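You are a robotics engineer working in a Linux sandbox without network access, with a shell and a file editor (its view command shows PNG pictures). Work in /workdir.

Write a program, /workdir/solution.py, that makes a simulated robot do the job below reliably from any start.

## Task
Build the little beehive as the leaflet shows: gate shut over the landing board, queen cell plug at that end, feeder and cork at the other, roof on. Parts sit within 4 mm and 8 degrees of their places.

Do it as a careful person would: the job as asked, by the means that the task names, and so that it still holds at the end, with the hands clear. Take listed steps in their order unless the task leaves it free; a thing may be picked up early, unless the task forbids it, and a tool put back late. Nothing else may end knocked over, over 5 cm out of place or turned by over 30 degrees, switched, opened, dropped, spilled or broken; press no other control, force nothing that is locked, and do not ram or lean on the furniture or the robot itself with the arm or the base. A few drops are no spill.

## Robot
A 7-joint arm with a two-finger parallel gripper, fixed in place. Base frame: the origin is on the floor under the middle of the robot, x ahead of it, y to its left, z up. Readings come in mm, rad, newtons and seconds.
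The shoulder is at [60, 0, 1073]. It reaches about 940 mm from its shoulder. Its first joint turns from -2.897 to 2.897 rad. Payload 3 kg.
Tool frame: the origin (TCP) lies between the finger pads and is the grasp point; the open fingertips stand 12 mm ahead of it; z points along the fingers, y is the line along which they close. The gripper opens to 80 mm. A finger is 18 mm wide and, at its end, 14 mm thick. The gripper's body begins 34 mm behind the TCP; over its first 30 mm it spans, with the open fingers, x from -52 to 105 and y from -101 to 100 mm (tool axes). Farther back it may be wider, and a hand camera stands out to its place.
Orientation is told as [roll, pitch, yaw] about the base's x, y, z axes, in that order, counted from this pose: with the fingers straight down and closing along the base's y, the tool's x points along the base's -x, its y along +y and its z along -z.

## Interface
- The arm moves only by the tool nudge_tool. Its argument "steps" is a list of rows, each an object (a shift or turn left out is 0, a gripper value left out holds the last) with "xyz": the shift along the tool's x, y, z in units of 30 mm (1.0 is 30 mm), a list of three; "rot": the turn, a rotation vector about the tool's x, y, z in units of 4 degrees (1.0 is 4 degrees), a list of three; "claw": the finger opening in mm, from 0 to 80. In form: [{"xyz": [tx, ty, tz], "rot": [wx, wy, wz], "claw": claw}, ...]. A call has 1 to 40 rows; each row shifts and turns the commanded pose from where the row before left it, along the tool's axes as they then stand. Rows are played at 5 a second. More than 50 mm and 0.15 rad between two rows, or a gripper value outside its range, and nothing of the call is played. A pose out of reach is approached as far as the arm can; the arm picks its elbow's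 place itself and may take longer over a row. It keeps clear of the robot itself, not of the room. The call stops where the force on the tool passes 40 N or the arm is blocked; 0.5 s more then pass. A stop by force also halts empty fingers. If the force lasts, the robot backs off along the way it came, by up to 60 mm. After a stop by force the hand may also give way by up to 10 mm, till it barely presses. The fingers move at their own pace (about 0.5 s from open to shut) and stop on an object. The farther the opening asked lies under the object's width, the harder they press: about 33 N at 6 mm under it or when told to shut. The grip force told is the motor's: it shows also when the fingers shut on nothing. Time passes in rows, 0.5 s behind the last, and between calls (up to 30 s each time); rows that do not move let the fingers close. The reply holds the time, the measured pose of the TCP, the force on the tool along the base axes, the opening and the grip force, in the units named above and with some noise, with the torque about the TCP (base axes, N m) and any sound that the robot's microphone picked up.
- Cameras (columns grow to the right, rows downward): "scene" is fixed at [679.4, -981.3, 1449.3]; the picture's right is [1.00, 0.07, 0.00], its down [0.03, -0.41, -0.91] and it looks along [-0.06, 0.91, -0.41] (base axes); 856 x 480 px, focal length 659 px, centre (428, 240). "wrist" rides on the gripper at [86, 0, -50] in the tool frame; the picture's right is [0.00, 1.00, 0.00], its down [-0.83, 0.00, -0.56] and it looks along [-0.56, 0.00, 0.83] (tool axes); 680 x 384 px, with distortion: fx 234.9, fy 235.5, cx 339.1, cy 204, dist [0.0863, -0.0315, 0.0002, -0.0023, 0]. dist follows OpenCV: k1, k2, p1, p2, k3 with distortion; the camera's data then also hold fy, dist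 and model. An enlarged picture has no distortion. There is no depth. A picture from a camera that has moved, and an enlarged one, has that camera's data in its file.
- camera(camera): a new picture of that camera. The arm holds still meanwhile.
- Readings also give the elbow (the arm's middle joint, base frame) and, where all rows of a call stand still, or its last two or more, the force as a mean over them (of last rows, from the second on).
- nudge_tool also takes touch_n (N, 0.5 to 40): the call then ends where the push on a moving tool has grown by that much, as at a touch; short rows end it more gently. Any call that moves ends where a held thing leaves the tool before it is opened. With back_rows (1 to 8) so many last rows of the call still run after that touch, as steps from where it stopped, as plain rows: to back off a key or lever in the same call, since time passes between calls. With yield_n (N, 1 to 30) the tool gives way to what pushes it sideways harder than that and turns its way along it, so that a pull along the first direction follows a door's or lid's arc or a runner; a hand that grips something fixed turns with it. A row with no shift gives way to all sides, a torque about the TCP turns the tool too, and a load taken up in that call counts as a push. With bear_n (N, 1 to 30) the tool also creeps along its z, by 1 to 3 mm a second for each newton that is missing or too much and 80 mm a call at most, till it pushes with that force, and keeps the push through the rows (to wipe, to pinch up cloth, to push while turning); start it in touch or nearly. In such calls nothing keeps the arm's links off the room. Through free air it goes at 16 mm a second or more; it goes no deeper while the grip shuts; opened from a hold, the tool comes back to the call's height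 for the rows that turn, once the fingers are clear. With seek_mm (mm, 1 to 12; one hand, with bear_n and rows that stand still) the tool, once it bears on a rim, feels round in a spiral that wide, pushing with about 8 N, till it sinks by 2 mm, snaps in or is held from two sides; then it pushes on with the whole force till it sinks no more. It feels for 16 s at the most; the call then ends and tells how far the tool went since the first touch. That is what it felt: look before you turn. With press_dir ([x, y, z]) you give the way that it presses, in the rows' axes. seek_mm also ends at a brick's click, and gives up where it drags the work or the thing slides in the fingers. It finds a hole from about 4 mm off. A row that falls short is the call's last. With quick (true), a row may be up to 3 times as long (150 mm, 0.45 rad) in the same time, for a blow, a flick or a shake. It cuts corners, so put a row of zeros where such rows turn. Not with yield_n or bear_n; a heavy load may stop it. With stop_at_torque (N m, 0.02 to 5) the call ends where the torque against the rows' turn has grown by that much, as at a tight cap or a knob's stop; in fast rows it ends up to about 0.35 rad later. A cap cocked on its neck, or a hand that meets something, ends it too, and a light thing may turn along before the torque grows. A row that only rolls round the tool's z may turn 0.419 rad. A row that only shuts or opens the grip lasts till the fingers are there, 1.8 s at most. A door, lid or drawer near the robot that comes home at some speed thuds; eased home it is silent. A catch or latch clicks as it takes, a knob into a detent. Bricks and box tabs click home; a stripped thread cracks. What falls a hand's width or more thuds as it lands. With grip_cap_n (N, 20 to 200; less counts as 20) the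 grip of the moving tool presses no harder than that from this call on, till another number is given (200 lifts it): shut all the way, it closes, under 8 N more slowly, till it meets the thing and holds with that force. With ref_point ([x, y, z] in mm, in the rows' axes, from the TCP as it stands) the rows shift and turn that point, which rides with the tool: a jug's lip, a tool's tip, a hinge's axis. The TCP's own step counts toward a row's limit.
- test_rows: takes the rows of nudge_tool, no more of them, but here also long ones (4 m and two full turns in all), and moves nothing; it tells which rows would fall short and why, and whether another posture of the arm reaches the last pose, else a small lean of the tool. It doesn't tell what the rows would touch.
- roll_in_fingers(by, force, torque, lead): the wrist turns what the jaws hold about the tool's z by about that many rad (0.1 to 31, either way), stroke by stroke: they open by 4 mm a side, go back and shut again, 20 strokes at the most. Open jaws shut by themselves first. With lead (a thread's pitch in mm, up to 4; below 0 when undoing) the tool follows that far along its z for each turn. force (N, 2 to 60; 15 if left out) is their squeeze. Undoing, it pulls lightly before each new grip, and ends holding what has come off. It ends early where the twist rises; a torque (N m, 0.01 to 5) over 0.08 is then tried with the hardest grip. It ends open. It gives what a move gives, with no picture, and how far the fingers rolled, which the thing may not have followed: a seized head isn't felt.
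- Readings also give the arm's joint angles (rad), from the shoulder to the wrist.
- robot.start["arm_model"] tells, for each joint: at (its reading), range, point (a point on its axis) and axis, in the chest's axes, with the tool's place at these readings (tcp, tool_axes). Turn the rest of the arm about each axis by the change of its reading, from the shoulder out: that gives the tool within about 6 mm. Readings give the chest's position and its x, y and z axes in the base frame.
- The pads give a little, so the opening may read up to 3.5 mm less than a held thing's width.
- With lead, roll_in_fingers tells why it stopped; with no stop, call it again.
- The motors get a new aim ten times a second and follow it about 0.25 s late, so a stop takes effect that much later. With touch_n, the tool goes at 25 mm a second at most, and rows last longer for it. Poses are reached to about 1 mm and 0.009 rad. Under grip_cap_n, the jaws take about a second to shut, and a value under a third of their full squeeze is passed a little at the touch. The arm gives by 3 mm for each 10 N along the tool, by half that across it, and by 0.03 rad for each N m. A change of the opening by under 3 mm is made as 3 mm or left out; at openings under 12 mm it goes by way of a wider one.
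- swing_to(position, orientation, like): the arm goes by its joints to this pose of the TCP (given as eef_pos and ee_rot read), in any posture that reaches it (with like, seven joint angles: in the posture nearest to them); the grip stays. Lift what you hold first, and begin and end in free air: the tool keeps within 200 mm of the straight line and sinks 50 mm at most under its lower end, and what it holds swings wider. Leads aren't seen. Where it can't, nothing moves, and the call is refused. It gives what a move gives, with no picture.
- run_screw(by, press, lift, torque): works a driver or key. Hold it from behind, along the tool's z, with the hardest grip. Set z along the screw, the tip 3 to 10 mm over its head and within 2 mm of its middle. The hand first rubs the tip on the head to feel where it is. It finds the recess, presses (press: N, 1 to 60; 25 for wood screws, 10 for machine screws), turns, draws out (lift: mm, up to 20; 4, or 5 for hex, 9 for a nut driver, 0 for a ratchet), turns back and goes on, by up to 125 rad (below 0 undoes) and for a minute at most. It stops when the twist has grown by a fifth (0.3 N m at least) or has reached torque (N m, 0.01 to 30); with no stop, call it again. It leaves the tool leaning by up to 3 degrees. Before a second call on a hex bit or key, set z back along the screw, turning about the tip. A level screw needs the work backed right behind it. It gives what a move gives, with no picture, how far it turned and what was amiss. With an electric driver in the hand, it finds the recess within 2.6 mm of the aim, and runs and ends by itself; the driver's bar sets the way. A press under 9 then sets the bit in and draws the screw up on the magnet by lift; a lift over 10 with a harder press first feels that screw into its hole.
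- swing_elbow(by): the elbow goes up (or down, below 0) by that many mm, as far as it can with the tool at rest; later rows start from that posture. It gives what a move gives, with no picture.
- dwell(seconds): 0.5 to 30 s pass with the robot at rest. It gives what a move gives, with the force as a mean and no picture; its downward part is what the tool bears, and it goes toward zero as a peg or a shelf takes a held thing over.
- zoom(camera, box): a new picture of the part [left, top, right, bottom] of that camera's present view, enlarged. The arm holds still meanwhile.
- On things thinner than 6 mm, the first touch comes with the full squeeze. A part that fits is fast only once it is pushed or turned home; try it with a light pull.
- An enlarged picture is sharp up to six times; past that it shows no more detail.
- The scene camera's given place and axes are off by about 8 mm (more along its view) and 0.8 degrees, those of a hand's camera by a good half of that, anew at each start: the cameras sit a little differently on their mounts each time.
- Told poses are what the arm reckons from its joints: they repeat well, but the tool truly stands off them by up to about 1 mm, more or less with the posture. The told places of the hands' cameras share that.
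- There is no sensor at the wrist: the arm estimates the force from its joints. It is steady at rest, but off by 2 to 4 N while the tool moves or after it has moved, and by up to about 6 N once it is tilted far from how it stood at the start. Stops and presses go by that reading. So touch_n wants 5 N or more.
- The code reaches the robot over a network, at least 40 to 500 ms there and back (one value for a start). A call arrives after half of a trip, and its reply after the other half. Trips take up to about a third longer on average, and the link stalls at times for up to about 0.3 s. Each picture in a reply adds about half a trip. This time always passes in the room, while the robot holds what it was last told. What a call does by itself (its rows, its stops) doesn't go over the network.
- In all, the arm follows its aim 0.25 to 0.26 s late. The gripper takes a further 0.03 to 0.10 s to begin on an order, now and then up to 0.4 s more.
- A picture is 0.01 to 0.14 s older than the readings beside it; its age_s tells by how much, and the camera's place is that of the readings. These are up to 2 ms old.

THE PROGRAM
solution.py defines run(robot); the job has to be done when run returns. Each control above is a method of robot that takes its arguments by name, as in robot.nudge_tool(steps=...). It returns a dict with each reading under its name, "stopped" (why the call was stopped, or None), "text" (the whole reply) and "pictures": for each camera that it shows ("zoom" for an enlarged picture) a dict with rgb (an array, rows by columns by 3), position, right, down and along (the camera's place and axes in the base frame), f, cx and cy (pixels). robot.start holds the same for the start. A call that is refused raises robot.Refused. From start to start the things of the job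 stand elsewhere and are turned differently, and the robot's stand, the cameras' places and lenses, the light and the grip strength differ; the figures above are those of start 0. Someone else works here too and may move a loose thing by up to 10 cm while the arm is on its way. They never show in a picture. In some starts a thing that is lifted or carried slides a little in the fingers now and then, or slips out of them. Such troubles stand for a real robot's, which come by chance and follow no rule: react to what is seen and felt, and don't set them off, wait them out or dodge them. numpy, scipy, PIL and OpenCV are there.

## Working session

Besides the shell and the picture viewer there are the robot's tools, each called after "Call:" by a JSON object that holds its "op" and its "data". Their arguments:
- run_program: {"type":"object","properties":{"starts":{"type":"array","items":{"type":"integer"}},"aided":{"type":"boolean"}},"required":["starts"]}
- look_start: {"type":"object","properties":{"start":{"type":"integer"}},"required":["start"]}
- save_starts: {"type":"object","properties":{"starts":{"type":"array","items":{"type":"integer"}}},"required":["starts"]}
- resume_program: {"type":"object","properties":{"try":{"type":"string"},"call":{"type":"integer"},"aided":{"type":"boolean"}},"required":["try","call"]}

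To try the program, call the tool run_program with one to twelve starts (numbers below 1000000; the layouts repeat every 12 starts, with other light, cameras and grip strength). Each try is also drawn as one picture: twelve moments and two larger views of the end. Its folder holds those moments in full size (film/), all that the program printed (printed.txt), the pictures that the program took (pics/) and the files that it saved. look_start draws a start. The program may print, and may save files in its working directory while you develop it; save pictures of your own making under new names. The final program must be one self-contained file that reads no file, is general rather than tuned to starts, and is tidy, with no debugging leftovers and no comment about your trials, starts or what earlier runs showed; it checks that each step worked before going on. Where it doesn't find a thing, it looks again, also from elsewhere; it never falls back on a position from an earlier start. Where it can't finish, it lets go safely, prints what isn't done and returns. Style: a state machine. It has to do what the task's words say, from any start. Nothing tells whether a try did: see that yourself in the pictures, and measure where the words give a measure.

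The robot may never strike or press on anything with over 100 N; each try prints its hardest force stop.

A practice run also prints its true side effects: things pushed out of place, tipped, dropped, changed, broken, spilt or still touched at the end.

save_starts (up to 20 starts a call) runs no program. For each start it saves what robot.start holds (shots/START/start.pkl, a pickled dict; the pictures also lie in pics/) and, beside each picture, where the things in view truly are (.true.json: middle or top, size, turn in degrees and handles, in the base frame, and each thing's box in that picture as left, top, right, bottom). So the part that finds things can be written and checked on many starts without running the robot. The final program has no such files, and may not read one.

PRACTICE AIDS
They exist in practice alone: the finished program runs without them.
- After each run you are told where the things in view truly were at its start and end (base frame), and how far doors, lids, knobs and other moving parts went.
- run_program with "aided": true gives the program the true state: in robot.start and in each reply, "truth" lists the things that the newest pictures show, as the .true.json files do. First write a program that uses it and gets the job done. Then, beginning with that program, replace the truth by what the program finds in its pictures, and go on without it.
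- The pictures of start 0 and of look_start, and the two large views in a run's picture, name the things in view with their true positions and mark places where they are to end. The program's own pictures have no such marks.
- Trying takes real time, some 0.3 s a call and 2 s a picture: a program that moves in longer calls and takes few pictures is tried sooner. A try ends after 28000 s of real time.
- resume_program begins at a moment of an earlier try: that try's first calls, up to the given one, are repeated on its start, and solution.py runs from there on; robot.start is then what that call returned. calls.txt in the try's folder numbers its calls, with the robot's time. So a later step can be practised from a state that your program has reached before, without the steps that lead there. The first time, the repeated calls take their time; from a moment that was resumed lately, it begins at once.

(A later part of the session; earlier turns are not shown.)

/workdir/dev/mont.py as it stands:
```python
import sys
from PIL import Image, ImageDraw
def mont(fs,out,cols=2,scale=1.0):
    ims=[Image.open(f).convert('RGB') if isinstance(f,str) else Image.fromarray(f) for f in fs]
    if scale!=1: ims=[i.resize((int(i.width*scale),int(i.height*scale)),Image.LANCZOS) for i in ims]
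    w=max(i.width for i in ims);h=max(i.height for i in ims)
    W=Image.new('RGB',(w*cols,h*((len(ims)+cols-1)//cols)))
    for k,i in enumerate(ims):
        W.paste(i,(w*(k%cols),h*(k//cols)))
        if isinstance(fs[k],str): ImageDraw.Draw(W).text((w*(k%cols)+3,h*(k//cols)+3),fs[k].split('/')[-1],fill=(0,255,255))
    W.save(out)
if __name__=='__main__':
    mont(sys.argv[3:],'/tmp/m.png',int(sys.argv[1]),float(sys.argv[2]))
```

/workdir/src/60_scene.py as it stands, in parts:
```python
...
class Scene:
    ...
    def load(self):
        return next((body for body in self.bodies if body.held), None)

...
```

```bash
cd /workdir; cat src/60_scene.py; cat dev/devtail.py; cat lg mk
```

```text
# ---------------------------------------------------------------- the scene

SHOULDER_OVER_FOOT = 333.0
CRUISE = POST_TOP + 24
FOUND = 0.6
FENCE = 165.0
NEAR_RING = [(bearing, 450, 400, 0.26) for bearing in (-36, -12, 12, 32)]
FAR_RING = [(bearing, 640, 320, 0.17) for bearing in (38, 19, 0, -20, -40)]
INVENTORY = ({"roof": 1, "side": 2, "blue": 1, "entrance": 1, "frame": 3, "feeder": 1},
             {"cover": 2, "block": 1, "gate": 1},
             {"stand": 1, "plug": 1, "cork": 1})


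class Scene:
    """What is known of the table and the things on it, and the safe ways for the hand among them."""

    def __init__(self, robot):
        self.arm = Arm(robot)
        self.camera = Camera(robot, self.arm)
        self.bodies, self.outposts, self.ground = [], [], None
        self.table = self.arm.shoulder[2] - SHOULDER_OVER_FOOT
        picture = robot.start["pictures"]["scene"]
        eye, along = np.array(picture["position"]), np.array(picture["along"])
        self.bearing = heading(eye + along * (self.table + 120 - eye[2]) / along[2] - self.arm.shoulder)

    def every(self, kind):
        return [body for body in self.bodies if body.kind == kind]

    def one(self, kind):
        return next(iter(self.every(kind)), None)

    @property
    def load(self):
        return next((body for body in self.bodies if body.held), None)

    def holders(self):
        """The things whose models do not show the slots and holes that parts stand in."""
        return self.every("rack") + self.every("block")

    def besides(self, *bodies):
        return [body for body in self.bodies if body not in bodies]

    def rested(self, body):
        """The body's pose, set right down on the table if it nearly rests there."""
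        for rest in RESTS[body.kind]:
            upward = body.pose[:3, :3] @ rest[2, :3]
            rise = self.table + apply(rest, body.shape.middle)[2] - body.middle[2]
            if angle_between(upward, UP) < 6 and abs(rise) < 5:
                return raised(body.pivot @ twist([0, 0, 0, *np.cross(upward, UP)]) @ inv(body.pivot) @ body.pose, rise)
        return body.pose

    # -- room to move

    def room_for(self, shape, pose, ignore=(), limit=25.0):
        """How far a shape at this pose is from the things on the table."""
        for body in self.besides(self.load, *ignore):
            limit = separation(shape, pose, body.shape, body.pose, limit)
        return limit

    def room_for_forearm(self, tool, ignore=(), limit=25.0):
        """How far the forearm is from the table and the things on it."""
        links = self.arm.forearm(tool)
        limit = min(limit, links[:, 2].min() - LINK_RADIUS - self.table)
        for body in self.besides(self.load, *ignore):
            if np.linalg.norm(links - body.middle, axis=1).min() < body.shape.radius + LINK_RADIUS + limit:
                points = apply(body.pose, body.shape.cloud[::3])
                limit = min(limit, np.linalg.norm(points[:, None] - links, axis=2).min() - LINK_RADIUS)
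        return limit

    def carried(self, tool):
        """The shapes that move with the tool, each with its pose."""
        load = [(self.load.shape, tool @ self.load.pose)] if self.load else []
        return [(hand_shape(round(self.arm.gap)), tool)] + load

    def lowest(self, tool):
        return min(apply(pose, shape.points)[:, 2].min() for shape, pose in self.carried(tool)) - self.table

    def room_at(self, tool, limit=25.0):
        """The room round the arm with the hand as it is now, and round its load."""
        limit = self.room_for_forearm(tool, limit=min(limit, self.lowest(tool)))
        for shape, pose in self.carried(tool):
            limit = self.room_for(shape, pose, limit=limit)
        return limit

    def lifted(self, tool, height):
        """The pose above this one where nothing of hand and load hangs lower than the height."""
        return raised(tool, max(0, height - self.lowest(tool)))

    def way_to(self, goal, start):
        """The poses of a free way: direct if that is clear, else over the top of things."""
        direct = self.arm.arc(start, goal)
        if all(self.room_at(pose, 13) > 12 for pose in divide(start, direct, 25, 12)):
            return direct
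        for extra, inward in itertools.product((0, 50, 120), (0, 70, 150)):
            first, last = (self.arm.within_reach(self.lifted(pose, CRUISE + extra), 4) for pose in (start, goal))
            between = [self.arm.from_polar(self.arm.polar(pose) - (0, inward, 0, 0, 0, 0)) for pose in (first, last)]
            way = [first, between[0], *self.arm.arc(*between), last]
            if all(self.room_at(pose, 13) > 12 for pose in divide(first, way, 30, 15)):
                return way + [goal]
        raise Setback("there is no free way for the hand")

    def travel(self, goal):
        way = self.way_to(goal, self.arm.aim)
        self.arm.go(*way, speed=170 if self.load else 230, rest=1)

    # -- looking

    def fenced(self, tool):
        """Whether the hand keeps near the kit, and so off the room's walls."""
        outline = cv2.convexHull(np.float32([self.arm.shoulder[:2], *self.outposts]))
        return not self.outposts or all(cv2.pointPolygonTest(outline, (x, y), True) > -FENCE
                                        for x, y, _ in apply(tool, hand_shape(80).points[::25]))

    def viewpoint(self, point, roll, distance, lean=16):
        """A free pose from which the camera has the point in the middle of its view."""
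        for share, extra in itertools.product((1, 0.5, 0), range(0, 300, 30)):
            facing = turn("z", heading(point - self.arm.shoulder) + share * roll) @ turn("y", lean) @ DOWN
            eye = point - (distance + extra) * (facing @ self.camera.seat)[:3, 2]
            pose = self.arm.within_reach(shift(*eye) @ facing @ shift(*-self.camera.seat[:3, 3]), 20)
            if self.room_at(pose) > 20 and self.fenced(pose):
                return pose
        raise Setback("there is no room to look from")

    def shoot(self, *bodies, margin=15):
        """A picture of the bodies and the margin round them."""
        corners = np.array(list(itertools.product(SIGNS, repeat=3)))
        return self.camera.shoot(np.vstack([
            apply(self.arm.aim @ body.pose if body.held else body.pose,
                  body.shape.middle + corners * (body.shape.high - body.shape.middle + margin)) for body in bodies]))

    def views_of(self, body, rolls, distance, margin=15, lean=16):
        """Pictures of the body from several sides."""
        views = []
        for roll in rolls:
            self.travel(self.viewpoint(body.middle, roll, distance, lean))
            views.append(self.shoot(body, margin=margin))
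        return views

    def sweep(self, stations=NEAR_RING + FAR_RING, turned=0):
        """Pictures of the whole table."""
        views = []
        for bearing, radius, height, lean in stations:
            pose = self.arm.from_polar([self.bearing + bearing + turned, radius, self.table + height, 0, lean, 0])
            self.arm.go(self.lifted(self.arm.aim, 300), *self.arm.arc(self.lifted(self.arm.aim, 300), pose), speed=240, rest=1)
            views.append(self.camera.shoot())
        return views

    def chart(self, views, known, table=None):
        middle = self.arm.from_polar([self.bearing, 660, 0, 0, 0, 0])[:3, 3]
        return Chart(views, known, middle, 520, table or self.table)

    def learn_table_tone(self, views):
        spots = np.array([self.arm.from_polar([self.bearing + bearing, radius, self.table, 0, 0, 0])[:3, 3]
                          for bearing in range(-30, 31, 3) for radius in range(520, 860, 30)])
        tones = [tone(view.sample(view.project(spots)[0][None])[0])[view.shows(spots, [])] for view in views]
        self.camera.table_tone = np.median(np.concatenate(tones), axis=0)

    def find_hive(self, views):
        """Looks for the hive's floor, first level with the arm's foot and then at other heights."""
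        for height in self.table + np.array([0, -30, 30, -60, 60]):
            for pose in self.chart(views, [], height).candidates("hive", 0, 2):
                hive = Body("hive", pose)
                best = best_views(hive, views, [], 1)
                fit(hive, best, [], spread(5, 5, 7, 0.5, 0.5, 2))
                if merit_of(hive, best, []) > 0.7:
                    hive.pose = levelled(hive.pose)
                    return hive
        raise Setback("the hive's floor is not in sight")

    def calibrate(self, hive, views):
        """Finds how the camera sits on the hand, from the hive as it shows from several sides."""
        sightings, points = [], hive.shape.points[::100]
        for view in views:
            seen = Body("hive", hive.pose)
            if view.shows(apply(seen.pose, points), []).mean() > 0.7:
                if fit(seen, [view], [], spread(6, 6, 8, 0.5, 0.5, 1)) > 0.55:
                    sightings.append((view.told, apply(inv(view.pose) @ seen.pose, points)))

        def misfit(x):
            true = apply(hive.pose @ twist([*x[6:9], 0, 0, x[9]]), points)
            return np.concatenate([(apply(told @ twist(x[:6]), local) - true).ravel() for told, local in sightings]
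                                  + [x[:6] / spread(10, 10, 10, 1, 1, 1)])

        if len(sightings) < 4:
            raise Setback("the hive's floor does not show well enough")
        x = least_squares(misfit, np.zeros(10), loss="soft_l1").x
        self.camera.error, hive.pose = twist(x[:6]), hive.pose @ twist([*x[6:9], 0, 0, x[9]])
        for _ in range(2):
            settle({hive: spread(2, 2, 2, 0.01, 0.01, 1)}, views, self.bodies, spread(2, 2, 2, 0.3, 0.3, 0.3))
        self.table = hive.pose[2, 3]

    def refind(self, body, margin=130):
        """Looks for a body round where it was last seen, and then on the whole table."""
        self.bodies = self.besides(body)
        try:
            for wide in (False, True):
                self.arm.fingers(80)
                known = self.besides(*self.every("block"), *self.every("rack"), *self.every("stand"))
                if wide:
                    chart = self.chart(self.sweep(turned=-6), known)
                else:
                    chart = Chart(self.views_of(body, (-55, 0, 55), 300, margin), known, body.middle, margin + 110, self.table)
                for merit, found in search(body.kind, chart, self.bodies):
                    if merit > FOUND:
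                        body.put(found.pose)
                        if body.kind == "entrance":
                            face_rails(body, chart.views, self.bodies)
                        return
        finally:
            self.bodies.append(body)
        raise Setback(f"the {body.kind} is not in sight")

    def missing(self, group):
        return {kind: count - len(self.every(kind)) for kind, count in group.items() if count > len(self.every(kind))}

    def take_stock(self, views, around=None):
        """Searches the views for everything that is not known yet, big things first."""
        for group in filter(self.missing, INVENTORY):
            known = self.besides(*self.every("rack"))
            chart = Chart(views, known, around.middle, 240, self.table) if around else self.chart(views, known)
            for kind, count in self.missing(group).items():
                for merit, body in search(kind, chart, self.bodies, count):
                    if merit > FOUND and self.room_for(body.shape, body.pose, self.holders()) > -4:
                        self.enter(body, views)

    def look_closer(self):
        """Searches for what is still missing in closer pictures round the things that are known."""
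        for body in [body for kind in ("block", "gate", "cover", "blue") for body in self.every(kind)]:
            if any(map(self.missing, INVENTORY)):
                self.take_stock(self.views_of(body, (-60, 0, 60), 260, 130), body)

    def enter(self, body, views):
        if body.kind == "entrance":
            face_rails(body, views, self.bodies)
        if body.kind in RACKED:
            self.bodies.append(Body("rack", levelled(body.pose)))
        self.bodies.append(body)

    def depth_in_kit(self, point):
        """How far the point is inside the area that the kit first took up, where there is sure to be table."""
        return cv2.pointPolygonTest(self.ground, (point[0], point[1]), True)

    def free_spots(self, near, radius):
        """Places among the kit with this much bare table round them, the nearest first."""
        grid = np.array([(*near[:2] + step, self.table + 5) for step in
                         np.mgrid[-420:421:20, -420:421:20].reshape(2, -1).T])
        grid = grid[[self.depth_in_kit(spot) > 0 for spot in grid]]
        room = np.full(len(grid), 999.0)
        for body in self.besides(self.load):
            footprint = apply(body.pose, body.shape.cloud[::4])[:, :2]
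            room = np.minimum(room, np.linalg.norm(grid[:, None, :2] - footprint, axis=2).min(1))
        spots = []
        for k in np.argsort(np.linalg.norm(grid - near, axis=1) - 3 * np.minimum(room, 2 * radius)):
            if room[k] > radius and all(np.linalg.norm(grid[k] - spot) > 35 for spot in spots):
                spots.append(grid[k] - 5 * UP)
        return spots

    def touch_table(self):
        """The table's true height, felt with the fingertips on the hive's nearest post."""
        tops = apply(self.one("hive").pose, [(69 * a, 77 * b, POST_TOP + FINGERTIP) for a in SIGNS for b in SIGNS])
        top = min(tops, key=lambda point: np.linalg.norm(point - self.arm.shoulder))
        pose = shift(*top) @ turn("z", heading(top - self.arm.shoulder)) @ DOWN
        self.arm.fingers(0)
        self.travel(raised(pose, 45))
        self.arm.go(raised(pose, 10), speed=100, rest=1)
        touched = not self.arm.feel(raised(pose, -8), 5, 8)
        height = self.arm.pose[2, 3] - top[2]
        self.arm.go(raised(pose, 45))
        return self.table + height if touched else self.table

    def survey(self):
        """Finds the table and the kit, and calibrates the camera on the way."""
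        self.arm.fingers(80)
        views = self.sweep(NEAR_RING)
        self.learn_table_tone(views)
        hive = self.find_hive(views)
        self.bodies, self.table, self.bearing = [hive], hive.pose[2, 3], heading(hive.middle - self.arm.shoulder)
        views += self.sweep(FAR_RING)
        self.learn_table_tone(views)
        self.bodies += [body for merit, body in search("leaflet", self.chart(views, [hive]), [hive], 3)
                        if merit > FOUND and self.room_for(body.shape, body.pose) > 10][:1]
        views += self.views_of(hive, (-85, 0, 85, 170), 300, lean=20)
        self.calibrate(hive, views)
        for leaflet in self.every("leaflet"):
            fit(leaflet, views, self.bodies, spread(4, 4, 2, 1, 1, 1))
        self.take_stock(views)
        self.outposts = [body.middle[:2] for body in self.bodies if body.kind not in ("leaflet", "gate", "plug")]
        self.look_closer()
        feet = np.vstack([apply(body.pose, body.shape.points) for body in self.bodies if body.kind not in ("gate", "plug", "rack")])
        self.ground = cv2.convexHull(np.float32(feet[feet[:, 2] < self.table + 6, :2]))
        table = self.touch_table()
        log("  table", self.table, table, [(b.kind, b.middle.round()) for b in self.bodies if b.kind != "rack"])
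        standing = [body for body in self.bodies if body.kind in ("hive", "roof", "cover", "block")]
        for body in self.bodies:
            body.pose = raised(body.pose, table - self.table)
        self.camera.error = shift(z=(self.table - table) * 0.83) @ shift(y=(table - self.table) * 0.56) @ self.camera.error
        self.table = table
        for body in standing:
            body.pose = levelled(raised(body.pose, table - body.pose[2, 3]))
        for _ in range(2):
            settle({body: spread(2, 2, 0.03, 0.01, 0.01, 1) for body in standing}, views, self.bodies,
                   spread(2, 2, 2, 0.3, 0.3, 0.3))
        for body in self.bodies:
            if body.kind in ("feeder", "gate", *SMALL):
                body.pose = self.rested(body)
                settle({body: on_table(2, 2)}, views, self.bodies)
        return views
# ---- dev instrumentation
import pickle as _pk, time as _time, os as _os
from PIL import Image as _Im
_LOG=open('log.txt','w');_T0=_time.time();_N=[0]
np.set_printoptions(precision=2,suppress=True,linewidth=200)
def log(*a):
    print('[%d %ds]'%(_N[0],_time.time()-_T0),*a,file=_LOG,flush=True)
class _Spy:
    def __init__(s,r): s.r=r;s.start=r.start;s.Refused=r.Refused;s.truth=r.start.get('truth')
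    def __getattr__(s,n):
        f=getattr(s.r,n)
        def g(**k):
            _N[0]+=1;rep=f(**k)
            if rep.get('truth'): s.truth=rep['truth']
            if rep.get('stopped'): log('  stop:',rep['stopped'],np.round(rep['ft_force'],1))
            if n=='nudge_tool' and ('short' in rep['text'] or DEV.get('verbose')): log('  text:',rep['text'][:300].replace(chr(10),' | '))
            return rep
        return g
def six(T):
    u=untwist(T);return np.r_[u[:3],np.degrees(u[3:])]
def overlay(view,bodies,name,k=2):
    im=cv2.resize(np.clip(view.image,0,255).astype('u1'),None,fx=k,fy=k,interpolation=cv2.INTER_CUBIC)
    for b in bodies:
        if b.kind in('rack',): continue
        for u in Outline(b,view,bodies).spots(): cv2.circle(im,(int((u[0]+.5)*k),int((u[1]+.5)*k)),1,(255,0,255) if b.held else (0,255,255),-1)
    _Im.fromarray(im).save('v%03d_%s.jpg'%(_N[0],name),quality=88)
def checkpoint(b):
    sc=b.scene;c=sc.camera;ix=sc.bodies.index
    _pk.dump(dict(bodies=[(x.kind,x.pose,[ix(r) for r in x.riders]) for x in sc.bodies],built={k:ix(v) for k,v in b.built.items()},table=sc.table,bearing=sc.bearing,outposts=sc.outposts,ground=sc.ground,
        error=c.error,seat=c.seat,tone=c.table_tone,lens={k:(v if k!='rgb' else np.zeros(v.shape,'u1')) for k,v in c.lens.items()},shoulder=b.arm.shoulder),open('ck%d.pkl'%(_N[0]+_BASE[0]),'wb'))
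    log('CHECKPOINT',_N[0]+_BASE[0],len(b.built),'table %.1f'%sc.table)
_BASE=[0]
def restore(robot,path):
    d=_pk.load(open(path,'rb'));_BASE[0]=int(path.split('ck')[-1][:-4])
    rep=robot.dwell(seconds=.5);st=dict(robot.start);st.update(rep)
    st['pictures']=dict(wrist=d['lens'],scene=dict(position=[0,0,2000.],along=[.1,0,-1.]));st['arm_model']=dict(point=[d['shoulder']-st['chest position']]);robot.start=st
    b=Builder(robot);sc=b.scene;c=sc.camera
    sc.bodies=[Body(k,p) for k,p,_ in d['bodies']]
    for x,(_,_,r) in zip(sc.bodies,d['bodies']): x.riders=[sc.bodies[i] for i in r]
    b.built={k:sc.bodies[i] for k,i in d['built'].items()};sc.table=d['table'];sc.bearing=d['bearing'];sc.outposts=d['outposts'];sc.ground=d.get('ground',cv2.convexHull(np.float32(sc.outposts)))
    c.error,c.seat,c.table_tone=d['error'],d['seat'],d['tone'];c.seats=[0]*20
    return b
def run(robot):
    robot=_Spy(robot)
    global MOST_SETBACKS
    MOST_SETBACKS=DEV.get('setbacks',MOST_SETBACKS)
    if DEV.get('steps'): del STEPS[DEV['steps']:]
    if DEV.get('ck'): b=restore(robot,DEV['ck']);b.run(b.choose)
    else: Builder(robot).run()
#!/bin/sh
# ./lg RUNDIR [from-line]  : short view of a log
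grep -v -e "  stop: stopped in row .*as was asked" -e "  off \[" -e "STATE \(locate\|plan\|carry\|release\|choose\|insert\)" runs/$1*/log.txt | cut -c1-${W:-190} | tail -n +${2:-1}
#!/bin/sh
# ./mk "dict(steps=4,setbacks=1,ck='/workdir/runs/x/ck33.pkl')"
cd /workdir; (cat src/*.py dev/devtail.py; echo "DEV=${1:-dict()}") > solution.py; python3 -m py_compile solution.py && wc -l solution.py
```

```bash
cd /workdir; cat src/40_vision.py src/50_search.py
```

```text
# ---------------------------------------------------------------- pictures

PIXEL_CENTRE = 0.5


def camera_pose(picture):
    left, _, right = np.linalg.svd(np.c_[picture["right"], picture["down"], picture["along"]])
    pose = shift(*picture["position"])
    pose[:3, :3] = left @ right
    return pose


class Camera:
    """The wrist camera: where it is told to sit on the tool, and how it truly stands off that."""

    def __init__(self, robot, arm):
        self.robot, self.arm = robot, arm
        self.lens = robot.start["pictures"]["wrist"]
        self.size = np.array(self.lens["rgb"].shape[1::-1], float)
        self.seat = inv(arm.pose) @ camera_pose(self.lens)
        self.seats = [untwist(self.seat)]
        self.error = np.eye(4)
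        self.table_tone = np.zeros(3)

    def shoot(self, points=None):
        """An enlarged picture round the points, or of nearly all that is in view."""
        low, high = np.array([70.0, 20.0]), self.size - (70, 56)
        if points is not None:
            local = apply(inv(self.arm.aim @ self.seat @ self.error), points)
            spots = local[:, :2] / np.maximum(local[:, 2:], 10) * self.lens["f"] + (self.lens["cx"], self.lens["cy"])
            low, high = (np.clip(corner, (70, 5), self.size - (70, 40)) for corner in (spots.min(0), spots.max(0)))
        half = self.size / 2 * np.clip(((high - low) / self.size).max() * 1.08, 0.25, 0.9)
        middle = np.clip((low + high) / 2, half + 0.5, self.size - half - 0.5)
        reply = self.robot.zoom(camera="wrist", box=np.r_[middle - half, middle + half].tolist())
        view = View(reply["pictures"]["zoom"], self, self.arm.gap)
        if len(self.seats) < 14:
            self.seats.append(untwist(inv(self.arm.pose) @ view.told))
            self.seat = twist(np.mean(self.seats, axis=0))
        self.arm.aim = view.tool
        return view


class View:
    """One picture with its camera."""

    def __init__(self, picture, camera, gap):
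        self.camera, self.hand = camera, blind_shape(round(gap))
        self.told = camera_pose(picture)
        self.focal = picture["f"]
        self.centre = np.array([picture["cx"], picture["cy"]]) - PIXEL_CENTRE
        self.image = cv2.GaussianBlur(picture["rgb"].astype(np.float32), (0, 0), 0.7)
        self.size = np.array(self.image.shape[1::-1])
        self.paintings = {}

    def tones(self):
        """The picture's tones, about as sharp as a chart can hold."""
        return tone(cv2.GaussianBlur(self.image, (0, 0), self.focal / 500))

    def mask(self, bodies):
        """White where the picture shows neither the fingers nor the bodies, else black."""
        mask = np.full(self.image.shape[:2], 255, np.uint8)
        for shape, pose in [(self.hand, self.tool)] + [(body.shape, body.pose_in(self)) for body in bodies]:
            for solid in shape.solids:
                corners = apply(pose, [(x, y, z) for x, y in solid.outline for z in (solid.bottom, solid.top)])
                if apply(inv(self.pose), corners)[:, 2].min() > 5:
                    cv2.fillConvexPoly(mask, cv2.convexHull(self.project(corners)[0].astype(np.int32)), 0)
        return mask

    def painted(self, paint):
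        if paint not in self.paintings:
            self.paintings[paint] = np.uint8(255 * likeness(self.tones - np.float32(self.camera.table_tone), paint))
        return self.paintings[paint]

    @property
    def pose(self):
        return self.told @ self.camera.error

    @property
    def tool(self):
        return self.told @ inv(self.camera.seat)

    def project(self, points):
        """The points' pixels, and whether they lie in the picture."""
        local = apply(inv(self.pose), points)
        spots = local[..., :2] / np.maximum(local[..., 2:], 1) * self.focal + self.centre
        return spots, (local[..., 2] > 15) & (spots > 3).all(-1) & (spots < self.size - 4).all(-1)

    def shows(self, points, bodies):
        """Which points lie in the picture and are hidden neither by the hand nor by the bodies."""
        seen = self.project(points)[1]
        for shape, pose in [(self.hand, self.tool)] + [(body.shape, body.pose_in(self)) for body in bodies]:
            if seen.any():
                back = inv(pose)
                seen[seen] = ~shape.hides(apply(back, points[seen]), apply(back, self.pose[:3, 3]))
        return seen

    def sample(self, spots):
        spots = np.asarray(spots, np.float32)
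        return cv2.remap(self.image, spots[..., 0], spots[..., 1], cv2.INTER_CUBIC, borderMode=cv2.BORDER_REPLICATE)


class Body:
    """A thing in the room.  While it is held, its pose is told in the tool frame."""

    def __init__(self, kind, pose):
        self.kind, self.shape, self.pose = kind, SHAPES[kind], pose
        self.held = False
        self.riders = []

    @property
    def middle(self):
        return apply(self.pose, self.shape.middle)

    @property
    def pivot(self):
        return shift() if self.held else shift(*self.middle)

    def base_in(self, view):
        return view.tool if self.held else np.eye(4)

    def pose_in(self, view):
        return self.base_in(view) @ self.pose

    def put(self, pose):
        """Gives the body a new pose and takes along what is built onto it."""
        change = pose @ inv(self.pose)
        for body in [self, *self.riders]:
            body.pose = twist(untwist(change @ body.pose))

    def adjust(self, six):
        self.put(self.pivot @ twist(six) @ inv(self.pivot) @ self.pose)

# ---------------------------------------------------------------- fitting models to pictures

PROFILE_STEP = 0.5


def spread(x, y, z, about_x, about_y, about_z):
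    """How unsure a pose is, in mm and degrees."""
    return np.r_[x, y, z, np.radians([about_x, about_y, about_z])]


def on_table(distance, angle):
    return spread(distance, distance, 0.2, 0.02, 0.02, angle)


class Outline:
    """The edges that a body should show in a view, and the contrast that is found across them."""

    def __init__(self, body, view, others):
        self.body, self.view = body, view
        pose = body.pose_in(view)
        seen = body.shape.facing(apply(inv(pose), view.pose[:3, 3]))
        seen[seen] = view.shows(apply(pose, body.shape.points[seen]), {body, *others})
        self.points, self.tangents = body.shape.points[seen], body.shape.tangents[seen]
        spots, ahead = self.spots(), self.spots(0.5)
        clear = np.linalg.norm(ahead - spots, axis=1) > 0.12 * view.focal / self.local()[:, 2]
        self.points, self.tangents = self.points[clear], self.tangents[clear]

    def local(self):
        return apply(inv(self.view.pose) @ self.body.pose_in(self.view), self.points)

    def spots(self, along=0.0):
        return self.view.project(apply(self.body.pose_in(self.view), self.points + along * self.tangents))[0]

    def scan(self, reach):
        """Reads the picture across every edge point, so many pixels to both sides."""
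        self.start = self.spots()
        along = unit(self.spots(0.5) - self.start)
        self.across = np.c_[-along[:, 1], along[:, 0]]
        steps = np.arange(-np.ceil(reach) - 1, np.ceil(reach) + 1.1, PROFILE_STEP)
        line = self.start[:, None] + steps[:, None] * self.across[:, None]
        left, middle, right = (self.view.sample(line + side * along[:, None]) for side in (-1.2, 0, 1.2))
        mean = (left + middle + right) / 3
        self.steps = steps[1:-1]
        self.slope = np.linalg.norm(mean[:, 2:] - mean[:, :-2], axis=2)
        skew = np.linalg.norm(left - right, axis=2)[:, 1:-1] / 2.4
        contrast = np.maximum(self.slope - 1.2 * skew, 0) / (mean[:, 1:-1].mean(2) + 40)
        peaks = (self.slope >= np.roll(self.slope, 1, 1)) & (self.slope > np.roll(self.slope, -1, 1))
        peaks[:, [0, -1]] = False
        self.strength = np.where(peaks, contrast ** 2 / (contrast ** 2 + 0.035 ** 2), 0).astype(np.float32)

    def offsets(self, width):
        """How far across each point the likeliest edge lies, and how much it counts."""
        now = ((self.spots() - self.start) * self.across).sum(1)
        merit = self.strength * np.exp(-0.5 * ((self.steps - now[:, None]) / width) ** 2)
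        rows, best = np.arange(len(now)), np.clip(merit.argmax(1), 1, len(self.steps) - 2)
        before, peak, after = (self.slope[rows, best + k] for k in (-1, 0, 1))
        fine = np.clip((before - after) / np.minimum(before - 2 * peak + after, -1e-6), -1, 1) * PROFILE_STEP / 2
        return self.steps[best] + fine - now, self.strength[rows, best]

    def rates(self, mover):
        """How the points move across their edges with the mover's pose and with the camera's."""
        local = self.local()
        pull = np.c_[self.across, -(self.across * local[:, :2]).sum(1) / local[:, 2]] * self.view.focal / local[:, 2:]
        to_pivot = inv(mover.base_in(self.view) @ mover.pivot) @ self.view.pose
        turned = pull @ to_pivot[:3, :3].T
        return np.c_[turned, np.cross(apply(to_pivot, local), turned)], -np.c_[pull, np.cross(local, pull)]


def outlines_of(body, views, others):
    group = [body, *body.riders]
    lines = [Outline(member, view, [*others, *group]) for member in group for view in views]
    return [line for line in lines if len(line.points) >= 8]


def feel_out(body, views, others, doubt):
    """Tries many poses round the body's present one and moves it to the one with most edges."""
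    lines = outlines_of(body, views, others)
    if not lines:
        return
    for line in lines:
        line.scan(1)
    rates = np.vstack([line.rates(body)[0] for line in lines]) * doubt
    reach = np.clip(2.5 * np.quantile(np.linalg.norm(rates, axis=1), 0.9), 4, 70)
    for line in lines:
        line.scan(reach)
    random = np.random.default_rng(0)
    picks = random.permutation(len(rates))[:350]
    strength, rates = np.vstack([line.strength for line in lines])[picks], rates[picks].astype(np.float32)
    strength[:, [0, -1]] = 0
    tries, width = np.vstack([np.zeros(6), random.normal(size=(4000, 6))]), 0.3
    for _ in range(6):
        blur = max(0.8, width * reach / 8) / PROFILE_STEP
        soft = cv2.GaussianBlur(strength, (0, 1), blur) * blur * np.sqrt(2 * np.pi)
        columns = (tries.astype(np.float32) @ rates.T / PROFILE_STEP + soft.shape[1] / 2).astype(int)
        found = np.minimum(soft, 1)[np.arange(len(rates)), np.clip(columns, 0, soft.shape[1] - 1)]
        best = tries[np.argsort(0.004 * (tries ** 2).sum(1) - found.mean(1))[:40]]
        tries, width = np.vstack([best, np.repeat(best, 25, 0) + width * random.normal(size=(1000, 6))]), width * 0.6
    body.adjust(best[0] * doubt)


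def settle(doubts, views, others, camera_doubt=None):
    """Least squares on the nearest edges for the poses of the bodies and, if asked, for the camera's seat."""
    bodies, camera = list(doubts), views[0].camera
    scales = np.concatenate(list(doubts.values()) + [np.zeros(6) if camera_doubt is None else camera_doubt])
    total = np.zeros(len(scales))
    for widths in ((2.0, 1.5, 1.2), (1.0, 0.8, 0.8)):
        lines = [(body, line) for body in bodies for line in outlines_of(body, views, [*others, *bodies])]
        for _, line in lines:
            line.scan(3 * widths[0])
        for width in widths:
            matrix, vector = np.eye(len(scales)), -total
            for body, line in lines:
                offsets, weights = line.offsets(width)
                weights = weights / (1 + (offsets / (0.6 * width)) ** 2) * 2
                first = 6 * bodies.index(body)
                rates = np.zeros((len(offsets), len(scales)))
                rates[:, first:first + 6], rates[:, -6:] = line.rates(body)
                rates *= scales
                matrix, vector = matrix + rates.T @ (rates * weights[:, None]), vector + rates.T @ (offsets * weights)
            step = np.linalg.solve(matrix, vector)
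            total = total + step
            for body, six in zip(bodies, (step * scales).reshape(-1, 6)):
                body.adjust(six)
            camera.error = camera.error @ twist((step * scales)[-6:])


def edge_share(body, views, others):
    """The share of the body's edges that the pictures have where they should be."""
    found = []
    for line in outlines_of(body, views, others):
        line.scan(3)
        offsets, weights = line.offsets(1.0)
        found.append(weights * np.exp(-0.5 * (offsets / 0.9) ** 2))
    return float(np.concatenate(found).mean()) if found else 0.0


def fit(body, views, others, doubt):
    """Moves the body to where the pictures show it; tells how well it fits there."""
    feel_out(body, views, others, doubt)
    settle({body: doubt}, views, others)
    return edge_share(body, views, others)


def fit_either(body, views, others, narrow, wide):
    """Fits the body within the narrow doubt, unless the wide one does clearly better; tells whether it did."""
    start = body.pose
    share, pose = fit(body, views, others, narrow), body.pose
    body.put(start)
    if fit(body, views, others, wide) > share + 0.07:
        return True
    body.put(pose)
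    return False


# ---------------------------------------------------------------- searching the table

CELL, LAYER = 2.5, 6.0

# Tones of upward faces relative to the table's (redness, yellowness, brightness) and how much they vary.
PAINTS = {
    "table": ((0.0, 0.0, -0.1), (0.08, 0.12, 0.35)),
    "pine": ((-0.10, -0.01, 0.44), (0.05, 0.07, 0.25)),
    "oak": ((0.01, 0.14, 0.26), (0.05, 0.08, 0.2)),
    "teak": ((0.08, 0.04, -0.21), (0.08, 0.1, 0.3)),
    "cork": ((-0.05, 0.03, 0.47), (0.05, 0.07, 0.25)),
    "metal": ((-0.22, -0.29, 0.45), (0.09, 0.11, 0.7)),
    "green": ((-0.66, -0.17, 0.02), (0.17, 0.15, 0.6)),
    "blue": ((-0.66, -0.68, 0.07), (0.17, 0.17, 0.6)),
    "red": ((0.56, -0.14, -0.32), (0.2, 0.15, 0.6)),
    "rust": ((0.42, -0.08, -0.3), (0.2, 0.15, 0.6)),
    "yellow": ((-0.06, 0.72, 0.25), (0.1, 0.25, 0.6)),
    "wax": ((-0.1, 0.45, 0.3), (0.1, 0.2, 0.5)),
}


def tone(rgb):
    """Redness and yellowness, largely free of shading, and brightness."""
    red, green, blue = np.moveaxis(np.log(np.maximum(rgb, 0) + 4), -1, 0)
    light = (red + green + blue) / 3
    return np.stack([red - green + 0.15 * light, green - blue + 0.15 * light, light], -1)


def likeness(tones, paint):
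    middle, width = np.float32(PAINTS[paint])
    return np.exp(-0.5 * (((tones - middle) / width) ** 2).sum(-1))


def paint_share(body, views, others):
    """How much of the body's skin has the right colour in the pictures."""
    found = []
    for view in views:
        pose = body.pose_in(view)
        points, normals = apply(pose, body.shape.skin), body.shape.normals @ pose[:3, :3].T
        seen = (unit(view.pose[:3, 3] - points) * normals).sum(1) > 0.25
        seen[seen] = view.shows(points[seen], {body, *others})
        if seen.any():
            tones = tone(view.sample(view.project(points[seen])[0][None])[0]) - view.camera.table_tone
            tones[:, 2] += 0.5 * (1 - normals[seen, 2])
            found += [likeness(tones[body.shape.paints[seen] == paint], paint) for paint in set(body.shape.paints)]
    return float(np.concatenate(found).mean()) if found else 0.0


@functools.lru_cache(None)
def stencil(kind, way):
    """What shows of a resting thing from straight above: its edges, its skin and the table round it."""
    shape, rest = SHAPES[kind], RESTS[kind][way]
    eye = apply(inv(rest), 5000 * UP)
    edges = shape.facing(eye) & ~shape.hides(shape.points, eye) & (abs(shape.tangents @ rest[2, :3]) < 0.95)
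    skin = (shape.normals @ rest[2, :3] > 0.4) & ~shape.hides(shape.skin, eye)
    picks = []
    for shown, points, count in ((edges, shape.points, 56), (skin, shape.skin, 32)):
        shown = np.flatnonzero(shown & (apply(rest, points)[:, 2] < POST_TOP + 5))
        picks.append(np.random.default_rng(0).permutation(shown)[:count])
    centre = shift(*-apply(rest, shape.middle)[:2]) @ rest
    low, high = apply(centre, shape.points).min(0)[:2] - 9, apply(centre, shape.points).max(0)[:2] + 9
    ring = [(*low + (high - low) * np.array(share) / 4, 0) for share in itertools.product(range(5), repeat=2)
            if {0, 4} & set(share)]
    return (centre, apply(centre, shape.points[picks[0]]), shape.tangents[picks[0]] @ rest[:3, :3].T,
            np.vstack([apply(centre, shape.skin[picks[1]]), ring]), [*shape.paints[picks[1]], *["table"] * len(ring)])


class Chart:
    """What several views show on level planes over a square of the table, but for the known bodies."""

    def __init__(self, views, known, middle, half, table):
        self.views, self.table = views, table
        self.masks = [cv2.erode(view.mask(known), np.ones((5, 5))) for view in views]
        self.corner, self.count = np.array(middle[:2]) - half, int(2 * half / CELL)
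        self.maps = {}

    def warp(self, view, image, height):
        plane = inv(view.pose) @ shift(*self.corner, self.table + height)
        lens = np.array([[view.focal, 0, view.centre[0]], [0, view.focal, view.centre[1]], [0, 0, 1]])
        matrix = lens @ (plane[:3, [0, 1, 3]] * (CELL, CELL, 1))
        return cv2.warpPerspective(image, matrix, (self.count, self.count), flags=cv2.INTER_LINEAR | cv2.WARP_INVERSE_MAP)

    def mean(self, level, draw):
        """The mean over the views of what draw makes of each."""
        masks = [self.warp(view, mask, level * LAYER) == 255 for view, mask in zip(self.views, self.masks)]
        count = np.sum(masks, axis=0, dtype=np.float32) + 0.7
        return sum(draw(view) * mask for view, mask in zip(self.views, masks)) / count

    def painted(self, level, paint):
        if (level, paint) not in self.maps:
            self.maps[level, paint] = self.mean(
                level, lambda view: np.float32(self.warp(view, view.painted(paint), level * LAYER)) / 255)
        return self.maps[level, paint]

    def edges(self, level):
        """The strength of edges, as two maps for the cosine and the sine of twice their normal's heading."""
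        def draw(view):
            flat = self.warp(view, view.tones, level * LAYER)
            dx, dy = (cv2.Sobel(flat, -1, *order, scale=0.125) for order in ((1, 0), (0, 1)))
            xx, yy, xy = (cv2.transform(a * b, np.ones((1, 3))) for a, b in ((dx, dx), (dy, dy), (dx, dy)))
            return np.array([xx - yy, 2 * xy]) / (xx + yy + 0.05 ** 2)

        if (level, "edges") not in self.maps:
            self.maps[level, "edges"] = [cv2.GaussianBlur(part, (0, 0), 0.8) for part in self.mean(level, draw)]
        return self.maps[level, "edges"]

    def add(self, total, image, offset, weight):
        x, y = np.round(offset[:2] / CELL).astype(int)
        if max(abs(x), abs(y)) < self.count:
            rows, columns = (slice(max(0, -k), self.count - max(0, k)) for k in (y, x))
            total[rows, columns] += np.float32(weight) * image[rows.start + y:rows.stop + y, columns.start + x:columns.stop + x]

    def candidates(self, kind, way, count, shunned=()):
        """The likeliest poses of a thing that rests in this way, other than close to the shunned bodies."""
        centre, edges, tangents, skin, paints = stencil(kind, way)
        best, best_yaw = np.full((2, self.count, self.count), -9, np.float32)
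        steps = int(np.clip(np.linalg.norm(edges[:, :2], axis=1).max() * 0.8, 24, 90))
        for yaw in np.arange(steps) * 360 / steps:
            total = np.zeros_like(best)
            for point, tangent in zip(apply(turn("z", yaw), edges), tangents):
                double = np.radians(2 * (heading(tangent) + yaw + 90))
                for image, weight in zip(self.edges(round(point[2] / LAYER)), (np.cos(double), np.sin(double))):
                    self.add(total, image, point, weight / len(edges))
            for point, paint in zip(apply(turn("z", yaw), skin), paints):
                self.add(total, self.painted(round(point[2] / LAYER), paint), point, 1.2 / len(skin))
            best_yaw[total > best], best = yaw, np.maximum(best, total)
        for body in shunned:
            cv2.circle(best, np.int32((body.middle[:2] - self.corner) / CELL).tolist(), int(85 / CELL), -9, -1)
        for _ in range(count):
            y, x = np.unravel_index(best.argmax(), best.shape)
            yield shift(*self.corner + np.array([x, y]) * CELL, self.table) @ turn("z", best_yaw[y, x]) @ centre
            cv2.circle(best, (int(x), int(y)), 5 if kind in SMALL else 8, -9, -1)


def merit_of(body, views, others):
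    """How well edges and colours bear the body's pose out: about 1 if they do, under 0.5 if not."""
    others = [other for other in others if other is not body and other not in body.riders]
    shown = max([view.shows(apply(body.pose_in(view), body.shape.points), others).sum() for view in views] + [0])
    enough = min(0.35 * len(body.shape.points), 120)
    paint = paint_share(body, views, others)
    vivid = min(1, paint / 0.2) if body.kind == "plug" else 1
    return (edge_share(body, views, others) + 0.5 * paint) * min(1, shown / enough) * vivid


def best_views(body, views, others, count):
    """The views that show most of the body."""
    points = apply(body.pose, body.shape.points[::5])
    worth = [view.shows(points, others).mean() * view.focal / np.linalg.norm(view.pose[:3, 3] - body.middle)
             for view in views]
    return [views[k] for k in np.argsort(worth)[::-1][:count] if worth[k] > 0.1 * max(worth)]


def guesses(kind, chart, others, count):
    """Poses worth trying: in the holders that the thing belongs in, and wherever the chart suggests."""
    for other in others:
        if other.kind == "block" and kind in PEGS:
            yield from (other.pose @ shift(30 * side, 0, BLOCK_TOP) for side in SIGNS)
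        if other.kind == "gate" and kind == "stand" and other.pose[2, 2] > 0.9:
            yield levelled(other.pose)
    shunned = [other for other in others if other.kind == "rack" and kind in SMALL]
    for way in range(len(RESTS[kind])):
        for pose in chart.candidates(kind, way, count + (5 if kind in SMALL else 2), shunned):
            yield pose
            if kind in ("gate", *PEGS):
                middle = shift(*apply(pose, SHAPES[kind].middle))
                yield middle @ turn("z", 180) @ inv(middle) @ pose


def search(kind, chart, others, count=1):
    """The things of this kind that fit the chart's views best, each with its merit."""
    tried = []
    for pose in guesses(kind, chart, others, count):
        body = Body(kind, pose)
        views = best_views(body, chart.views, others, 4)
        fit(body, views, others, spread(4, 4, 1.5, *[LEANS.get(kind, 0.1)] * 2, 4))
        rise = apply(body.pose, body.shape.points)[:, 2].min() - apply(pose, body.shape.points)[:, 2].min()
        tried.append((merit_of(body, views, others) - 0.06 * max(0, abs(rise) - 2.5), body))
    found = []
    for merit, body in sorted(tried, key=lambda pair: -pair[0]):
        if all(np.linalg.norm(body.middle - other.middle) > 40 for _, other in found):
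            found.append((merit, body))
    return found[:count]


def face_rails(wall, views, others):
    """Turns the entrance wall's model round if the rails show on its plain face."""
    spots = np.array([(22 * a, -5.6, z) for a in SIGNS for z in (30, 37, 44, 51)])
    yellow = []
    for side in SIGNS:
        points, found = apply(wall.pose, spots * (1, side, 1)), [0.35]
        plain = Body("blue", wall.pose)
        for view in views:
            seen = view.shows(points, [plain, *(body for body in others if body is not wall)])
            if seen.any():
                tones = tone(view.sample(view.project(points[seen])[0][None])[0]) - view.camera.table_tone
                found += list(tones[:, 1])
        yellow.append(np.mean(found))
    if yellow[0] > yellow[1]:
        wall.pose = wall.pose @ turn("z", 180)
```

```bash
cd /workdir; python3 - <<'E'
import pickle,numpy as np
np.set_printoptions(precision=3,suppress=True,linewidth=200)
s=pickle.load(open('shots/0/start.pkl','rb'))
print(s.keys())
for k,v in s['arm_model'].items(): print(k,np.array(v))
E
cat dev/sim.py dev/dry.py dev/gdry.py; ls runs | tail -14; ls runs/020_start48 | head -30
```

```text
dict_keys(['stopped', 'text', 'time', 'eef_pos', 'ee_rot', 'ft_force', 'moment', 'finger_gap', 'grasp_force', 'joint angles', 'elbow', 'chest position', 'chest axes', 'pictures', 'arm_model'])
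at [ 1.319 -0.405  0.105  2.374  0.045  1.172  1.398]
range [[-2.862  2.862]
 [-1.728  1.728]
 [-2.862  2.862]
 [ 0.105  3.037]
 [-2.862  2.862]
 [-0.576  3.124]
 [-3.648  2.077]]
point [[  60.     0.     0. ]
 [  60.     0.     0. ]
 [  29.  -120.5  290.5]
 [  39.4  -45.4  322.8]
 [ 102.   335.3  249.2]
 [ 102.   335.3  249.2]
 [ 117.1  421.9  142.1]]
axis [[ 0.     0.     1.   ]
 [-0.969  0.249  0.   ]
 [-0.098 -0.382  0.919]
 [-0.987  0.154 -0.041]
 [ 0.158  0.907 -0.389]
 [-0.985  0.172 -0.   ]
 [ 0.    -0.001 -1.   ]]
slides [False False False False False False False]
tcp [117.1 421.9  42.1]
tool_axes [[-1.    -0.001  0.   ]
 [-0.001  1.    -0.001]
 [ 0.    -0.001 -1.   ]]
# dev: offline planner harness:  exec(open('dev/sim.py').read()); b=offline('runs/x/ck150.pkl')
import sys,glob,os,pickle,time; sys.path.insert(0,'/workdir/dev')
from mont import mont
os.chdir('/tmp')
for _f in sorted(glob.glob('/workdir/src/*.py'))+['/workdir/dev/devtail.py']: exec(compile(open(_f).read(),_f,'exec'))
DEV={}
def log(*a): print(*a)
class Fake:
    class Refused(Exception): pass
    def __init__(s):
        s.start=pickle.load(open('/workdir/shots/0/start.pkl','rb'))
    def dwell(s,**k): return {k:v for k,v in s.start.items() if k not in('pictures',)}
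    def test_rows(s,**k): return {}
def offline(path): return restore(Fake(),os.path.join('/workdir',path))
def why(b,part,berths):
    P=b.planner
    for h in HOLDS[part.kind]:
        tool=part.pose@h.approach;hand=hand_shape(round(h.opening))
        print(six(h.approach).round(),'pick %.1f'%P.pick_cost(part,part.pose,h),'strain %.1f'%P.strain(tool),'low %.1f'%(apply(tool,hand.points)[:,2].min()-b.scene.table),'room %.1f'%b.scene.room_for(hand,tool,[part]),
          'self %.1f'%min(separation(hand,standoff(tool,d),part.shape,part.pose,9) for d in (0,15,40)),'place',np.round([P.place_cost(part,x,h) for x in berths[:4]],1),b.arm.polar(tool).round(1))
def topview(b,extra=(),k=0.9,size=(760,900)):
    R=turn('z',-heading(b.hive.middle-b.arm.shoulder));im=np.full((size[0],size[1],3),255,'u1')
    def px(p): q=apply(R,np.atleast_2d(p)-b.arm.shoulder);return np.c_[size[1]/2-q[:,1]*k,size[0]-(q[:,0]-280)*k].astype(np.int32)
    for shape,pose,col,name in [(x.shape,x.pose,(0,0,0) if x.kind!='rack' else (180,180,180),x.kind) for x in b.scene.bodies]+list(extra):
        for so in shape.solids:
            c=apply(pose,[(x,y,z) for x,y in so.outline for z in(so.bottom,so.top)]);cv2.polylines(im,[cv2.convexHull(px(c))],True,col,1)
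    cv2.polylines(im,[px(np.c_[b.scene.ground[:,0],np.zeros(len(b.scene.ground))])],True,(0,200,0),1)
    return im
exec(open('/workdir/dev/sim.py').read())
b=offline(sys.argv[1])
for st in STEPS:
    if st.name in b.built: continue
    loose=[x for x in b.scene.every(st.kind) if x not in b.built.values()]
    if not loose: print(st.name,'MISSING');break
    b.step=st;b.part=min(loose,key=b.effort)
    for it in range(5):
        B=b.berths();t0=time.time();r=b.planner.route(b.part,B,st.kind!='roof')
        if not r:
            if st.kind not in('roof','cover','gate'): print(st.name,'NO GRIP');break
            S=b.planner.slides(b.part,B);d=next(filter(None,(b.planner.dragging(b.part,x) for x in S[:8])),None)
            if not d: print(st.name,'NO DRAG',np.round(S),b.part.middle);break
            print(st.name,'%.1fs drag'%(time.time()-t0),S[0].round(),d[1].round(),b.arm.polar(d[0]).round(1));b.part.pose=shift(*d[1]*.8)@b.part.pose;continue
        h,be=r;t=be.pose@h.pose
        if st.kind not in('side','blue','entrance','frame') or h.cost: print(st.name,'%.1fs'%(time.time()-t0),be.anchor and be.anchor.kind,'hold',HOLDS[st.kind].index(h),'cost %.1f %.1f'%(b.planner.pick_cost(b.part,b.part.pose,h),b.planner.place_cost(b.part,be,h)),b.arm.polar(b.part.pose@h.approach).round(1)[[1,3,4,5]],b.arm.polar(t).round(1)[[1,3,4,5]])
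        b.part.pose=be.pose
        if be.anchor and be.anchor.kind!='stand': break
    a,p=b.seat(st);b.part.pose=a.pose@p;b.built[st.name]=b.part
# plan the gate in each layout (optionally with random poses):  python3 dev/gdry.py N seeds
exec(open('/workdir/dev/sim.py').read())
def build_to(b,name):
    for st in STEPS:
        if st.name==name: b.step=st;return
        p=next(x for x in b.scene.every(st.kind) if x not in b.built.values());a,pl=b.seat(st);p.pose=a.pose@pl;b.built[st.name]=p
def chain(b):
    out=[]
    for it in range(7):
        B=b.berths();r=b.planner.route(b.part,B)
        if not r:
            S=b.planner.slides(b.part,B);d=next(filter(None,(b.planner.dragging(b.part,x) for x in S[:8])),None)
            if not d: return out+['FAIL']
            out.append('drag%s'%d[1][:2].round());b.part.pose=shift(*d[1]*(.5 if b.part.kind in PEGS else .9))@b.part.pose;continue
        h,be=r;t=be.pose@h.pose
        out.append('%s h%d(%.0f/%.0f)%s'%('place' if be.anchor else 'stage',HOLDS[b.part.kind].index(h),b.planner.pick_cost(b.part,b.part.pose,h),b.planner.place_cost(b.part,be,h),'B' if b.planner.blindness(be,t) else ''))
        b.part.pose=be.pose
        if be.anchor: return out
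    return out+['LOOP']
if __name__=='__main__':
  kind={'gate':'gate','plug':'queen cell plug'}[sys.argv[1]];n=int(sys.argv[2])
  for k in map(int,sys.argv[3:]):
    rnd=np.random.default_rng(k)
    for j in range(n):
        b=offline('dev/L/ck%d.pkl'%(1000+k));sc=b.scene
        if not sc.one('stand'): sc.bodies.append(Body('stand',shift(558,148,740)@turn('z',-48)))
        b.part=sc.one(sys.argv[1]);home=sc.one('stand') if kind=='gate' else sc.one('block')
        while j:
            if j==1 and kind=='gate': b.part.pose=home.pose@turn('z',180*(k%2));break
            b.part.pose=shift(*home.middle[:2]+rnd.uniform(-110,110,2),740)@turn('z',rnd.uniform(0,360))@shift(*-apply(STANCES[b.part.kind],b.part.shape.middle)[:2])@STANCES[b.part.kind]
            if sc.room_for(b.part.shape,b.part.pose,[b.part])>0 and sc.depth_in_kit(b.part.middle)>-45: break
        build_to(b,kind);t0=time.time();print(k,j,*chain(b),'%.0fs'%(time.time()-t0),end=' | ',flush=True)
    print()
019_start46
019_start47
020_start48
020_start49
020_start50
020_start51
020_start52
020_start53
020_start54
020_start55
020_start56
020_start57
020_start58
020_start59
calls.txt
ck117.pkl
ck147.pkl
ck203.pkl
ck244.pkl
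ck270.pkl
ck302.pkl
ck347.pkl
ck386.pkl
ck39.pkl
ck63.pkl
ck95.pkl
film
film.png
log.txt
pics
printed.txt
solution.py
v043_sight_side.jpg
v050_line_side.jpg
v052_line_side.jpg
v054_line_side.jpg
v063_check0_side.jpg
v063_check1_side.jpg
v067_sight_side.jpg
v074_line_side.jpg
v076_line_side.jpg
v078_line_side.jpg
v080_line_side.jpg
v082_line_side.jpg
```

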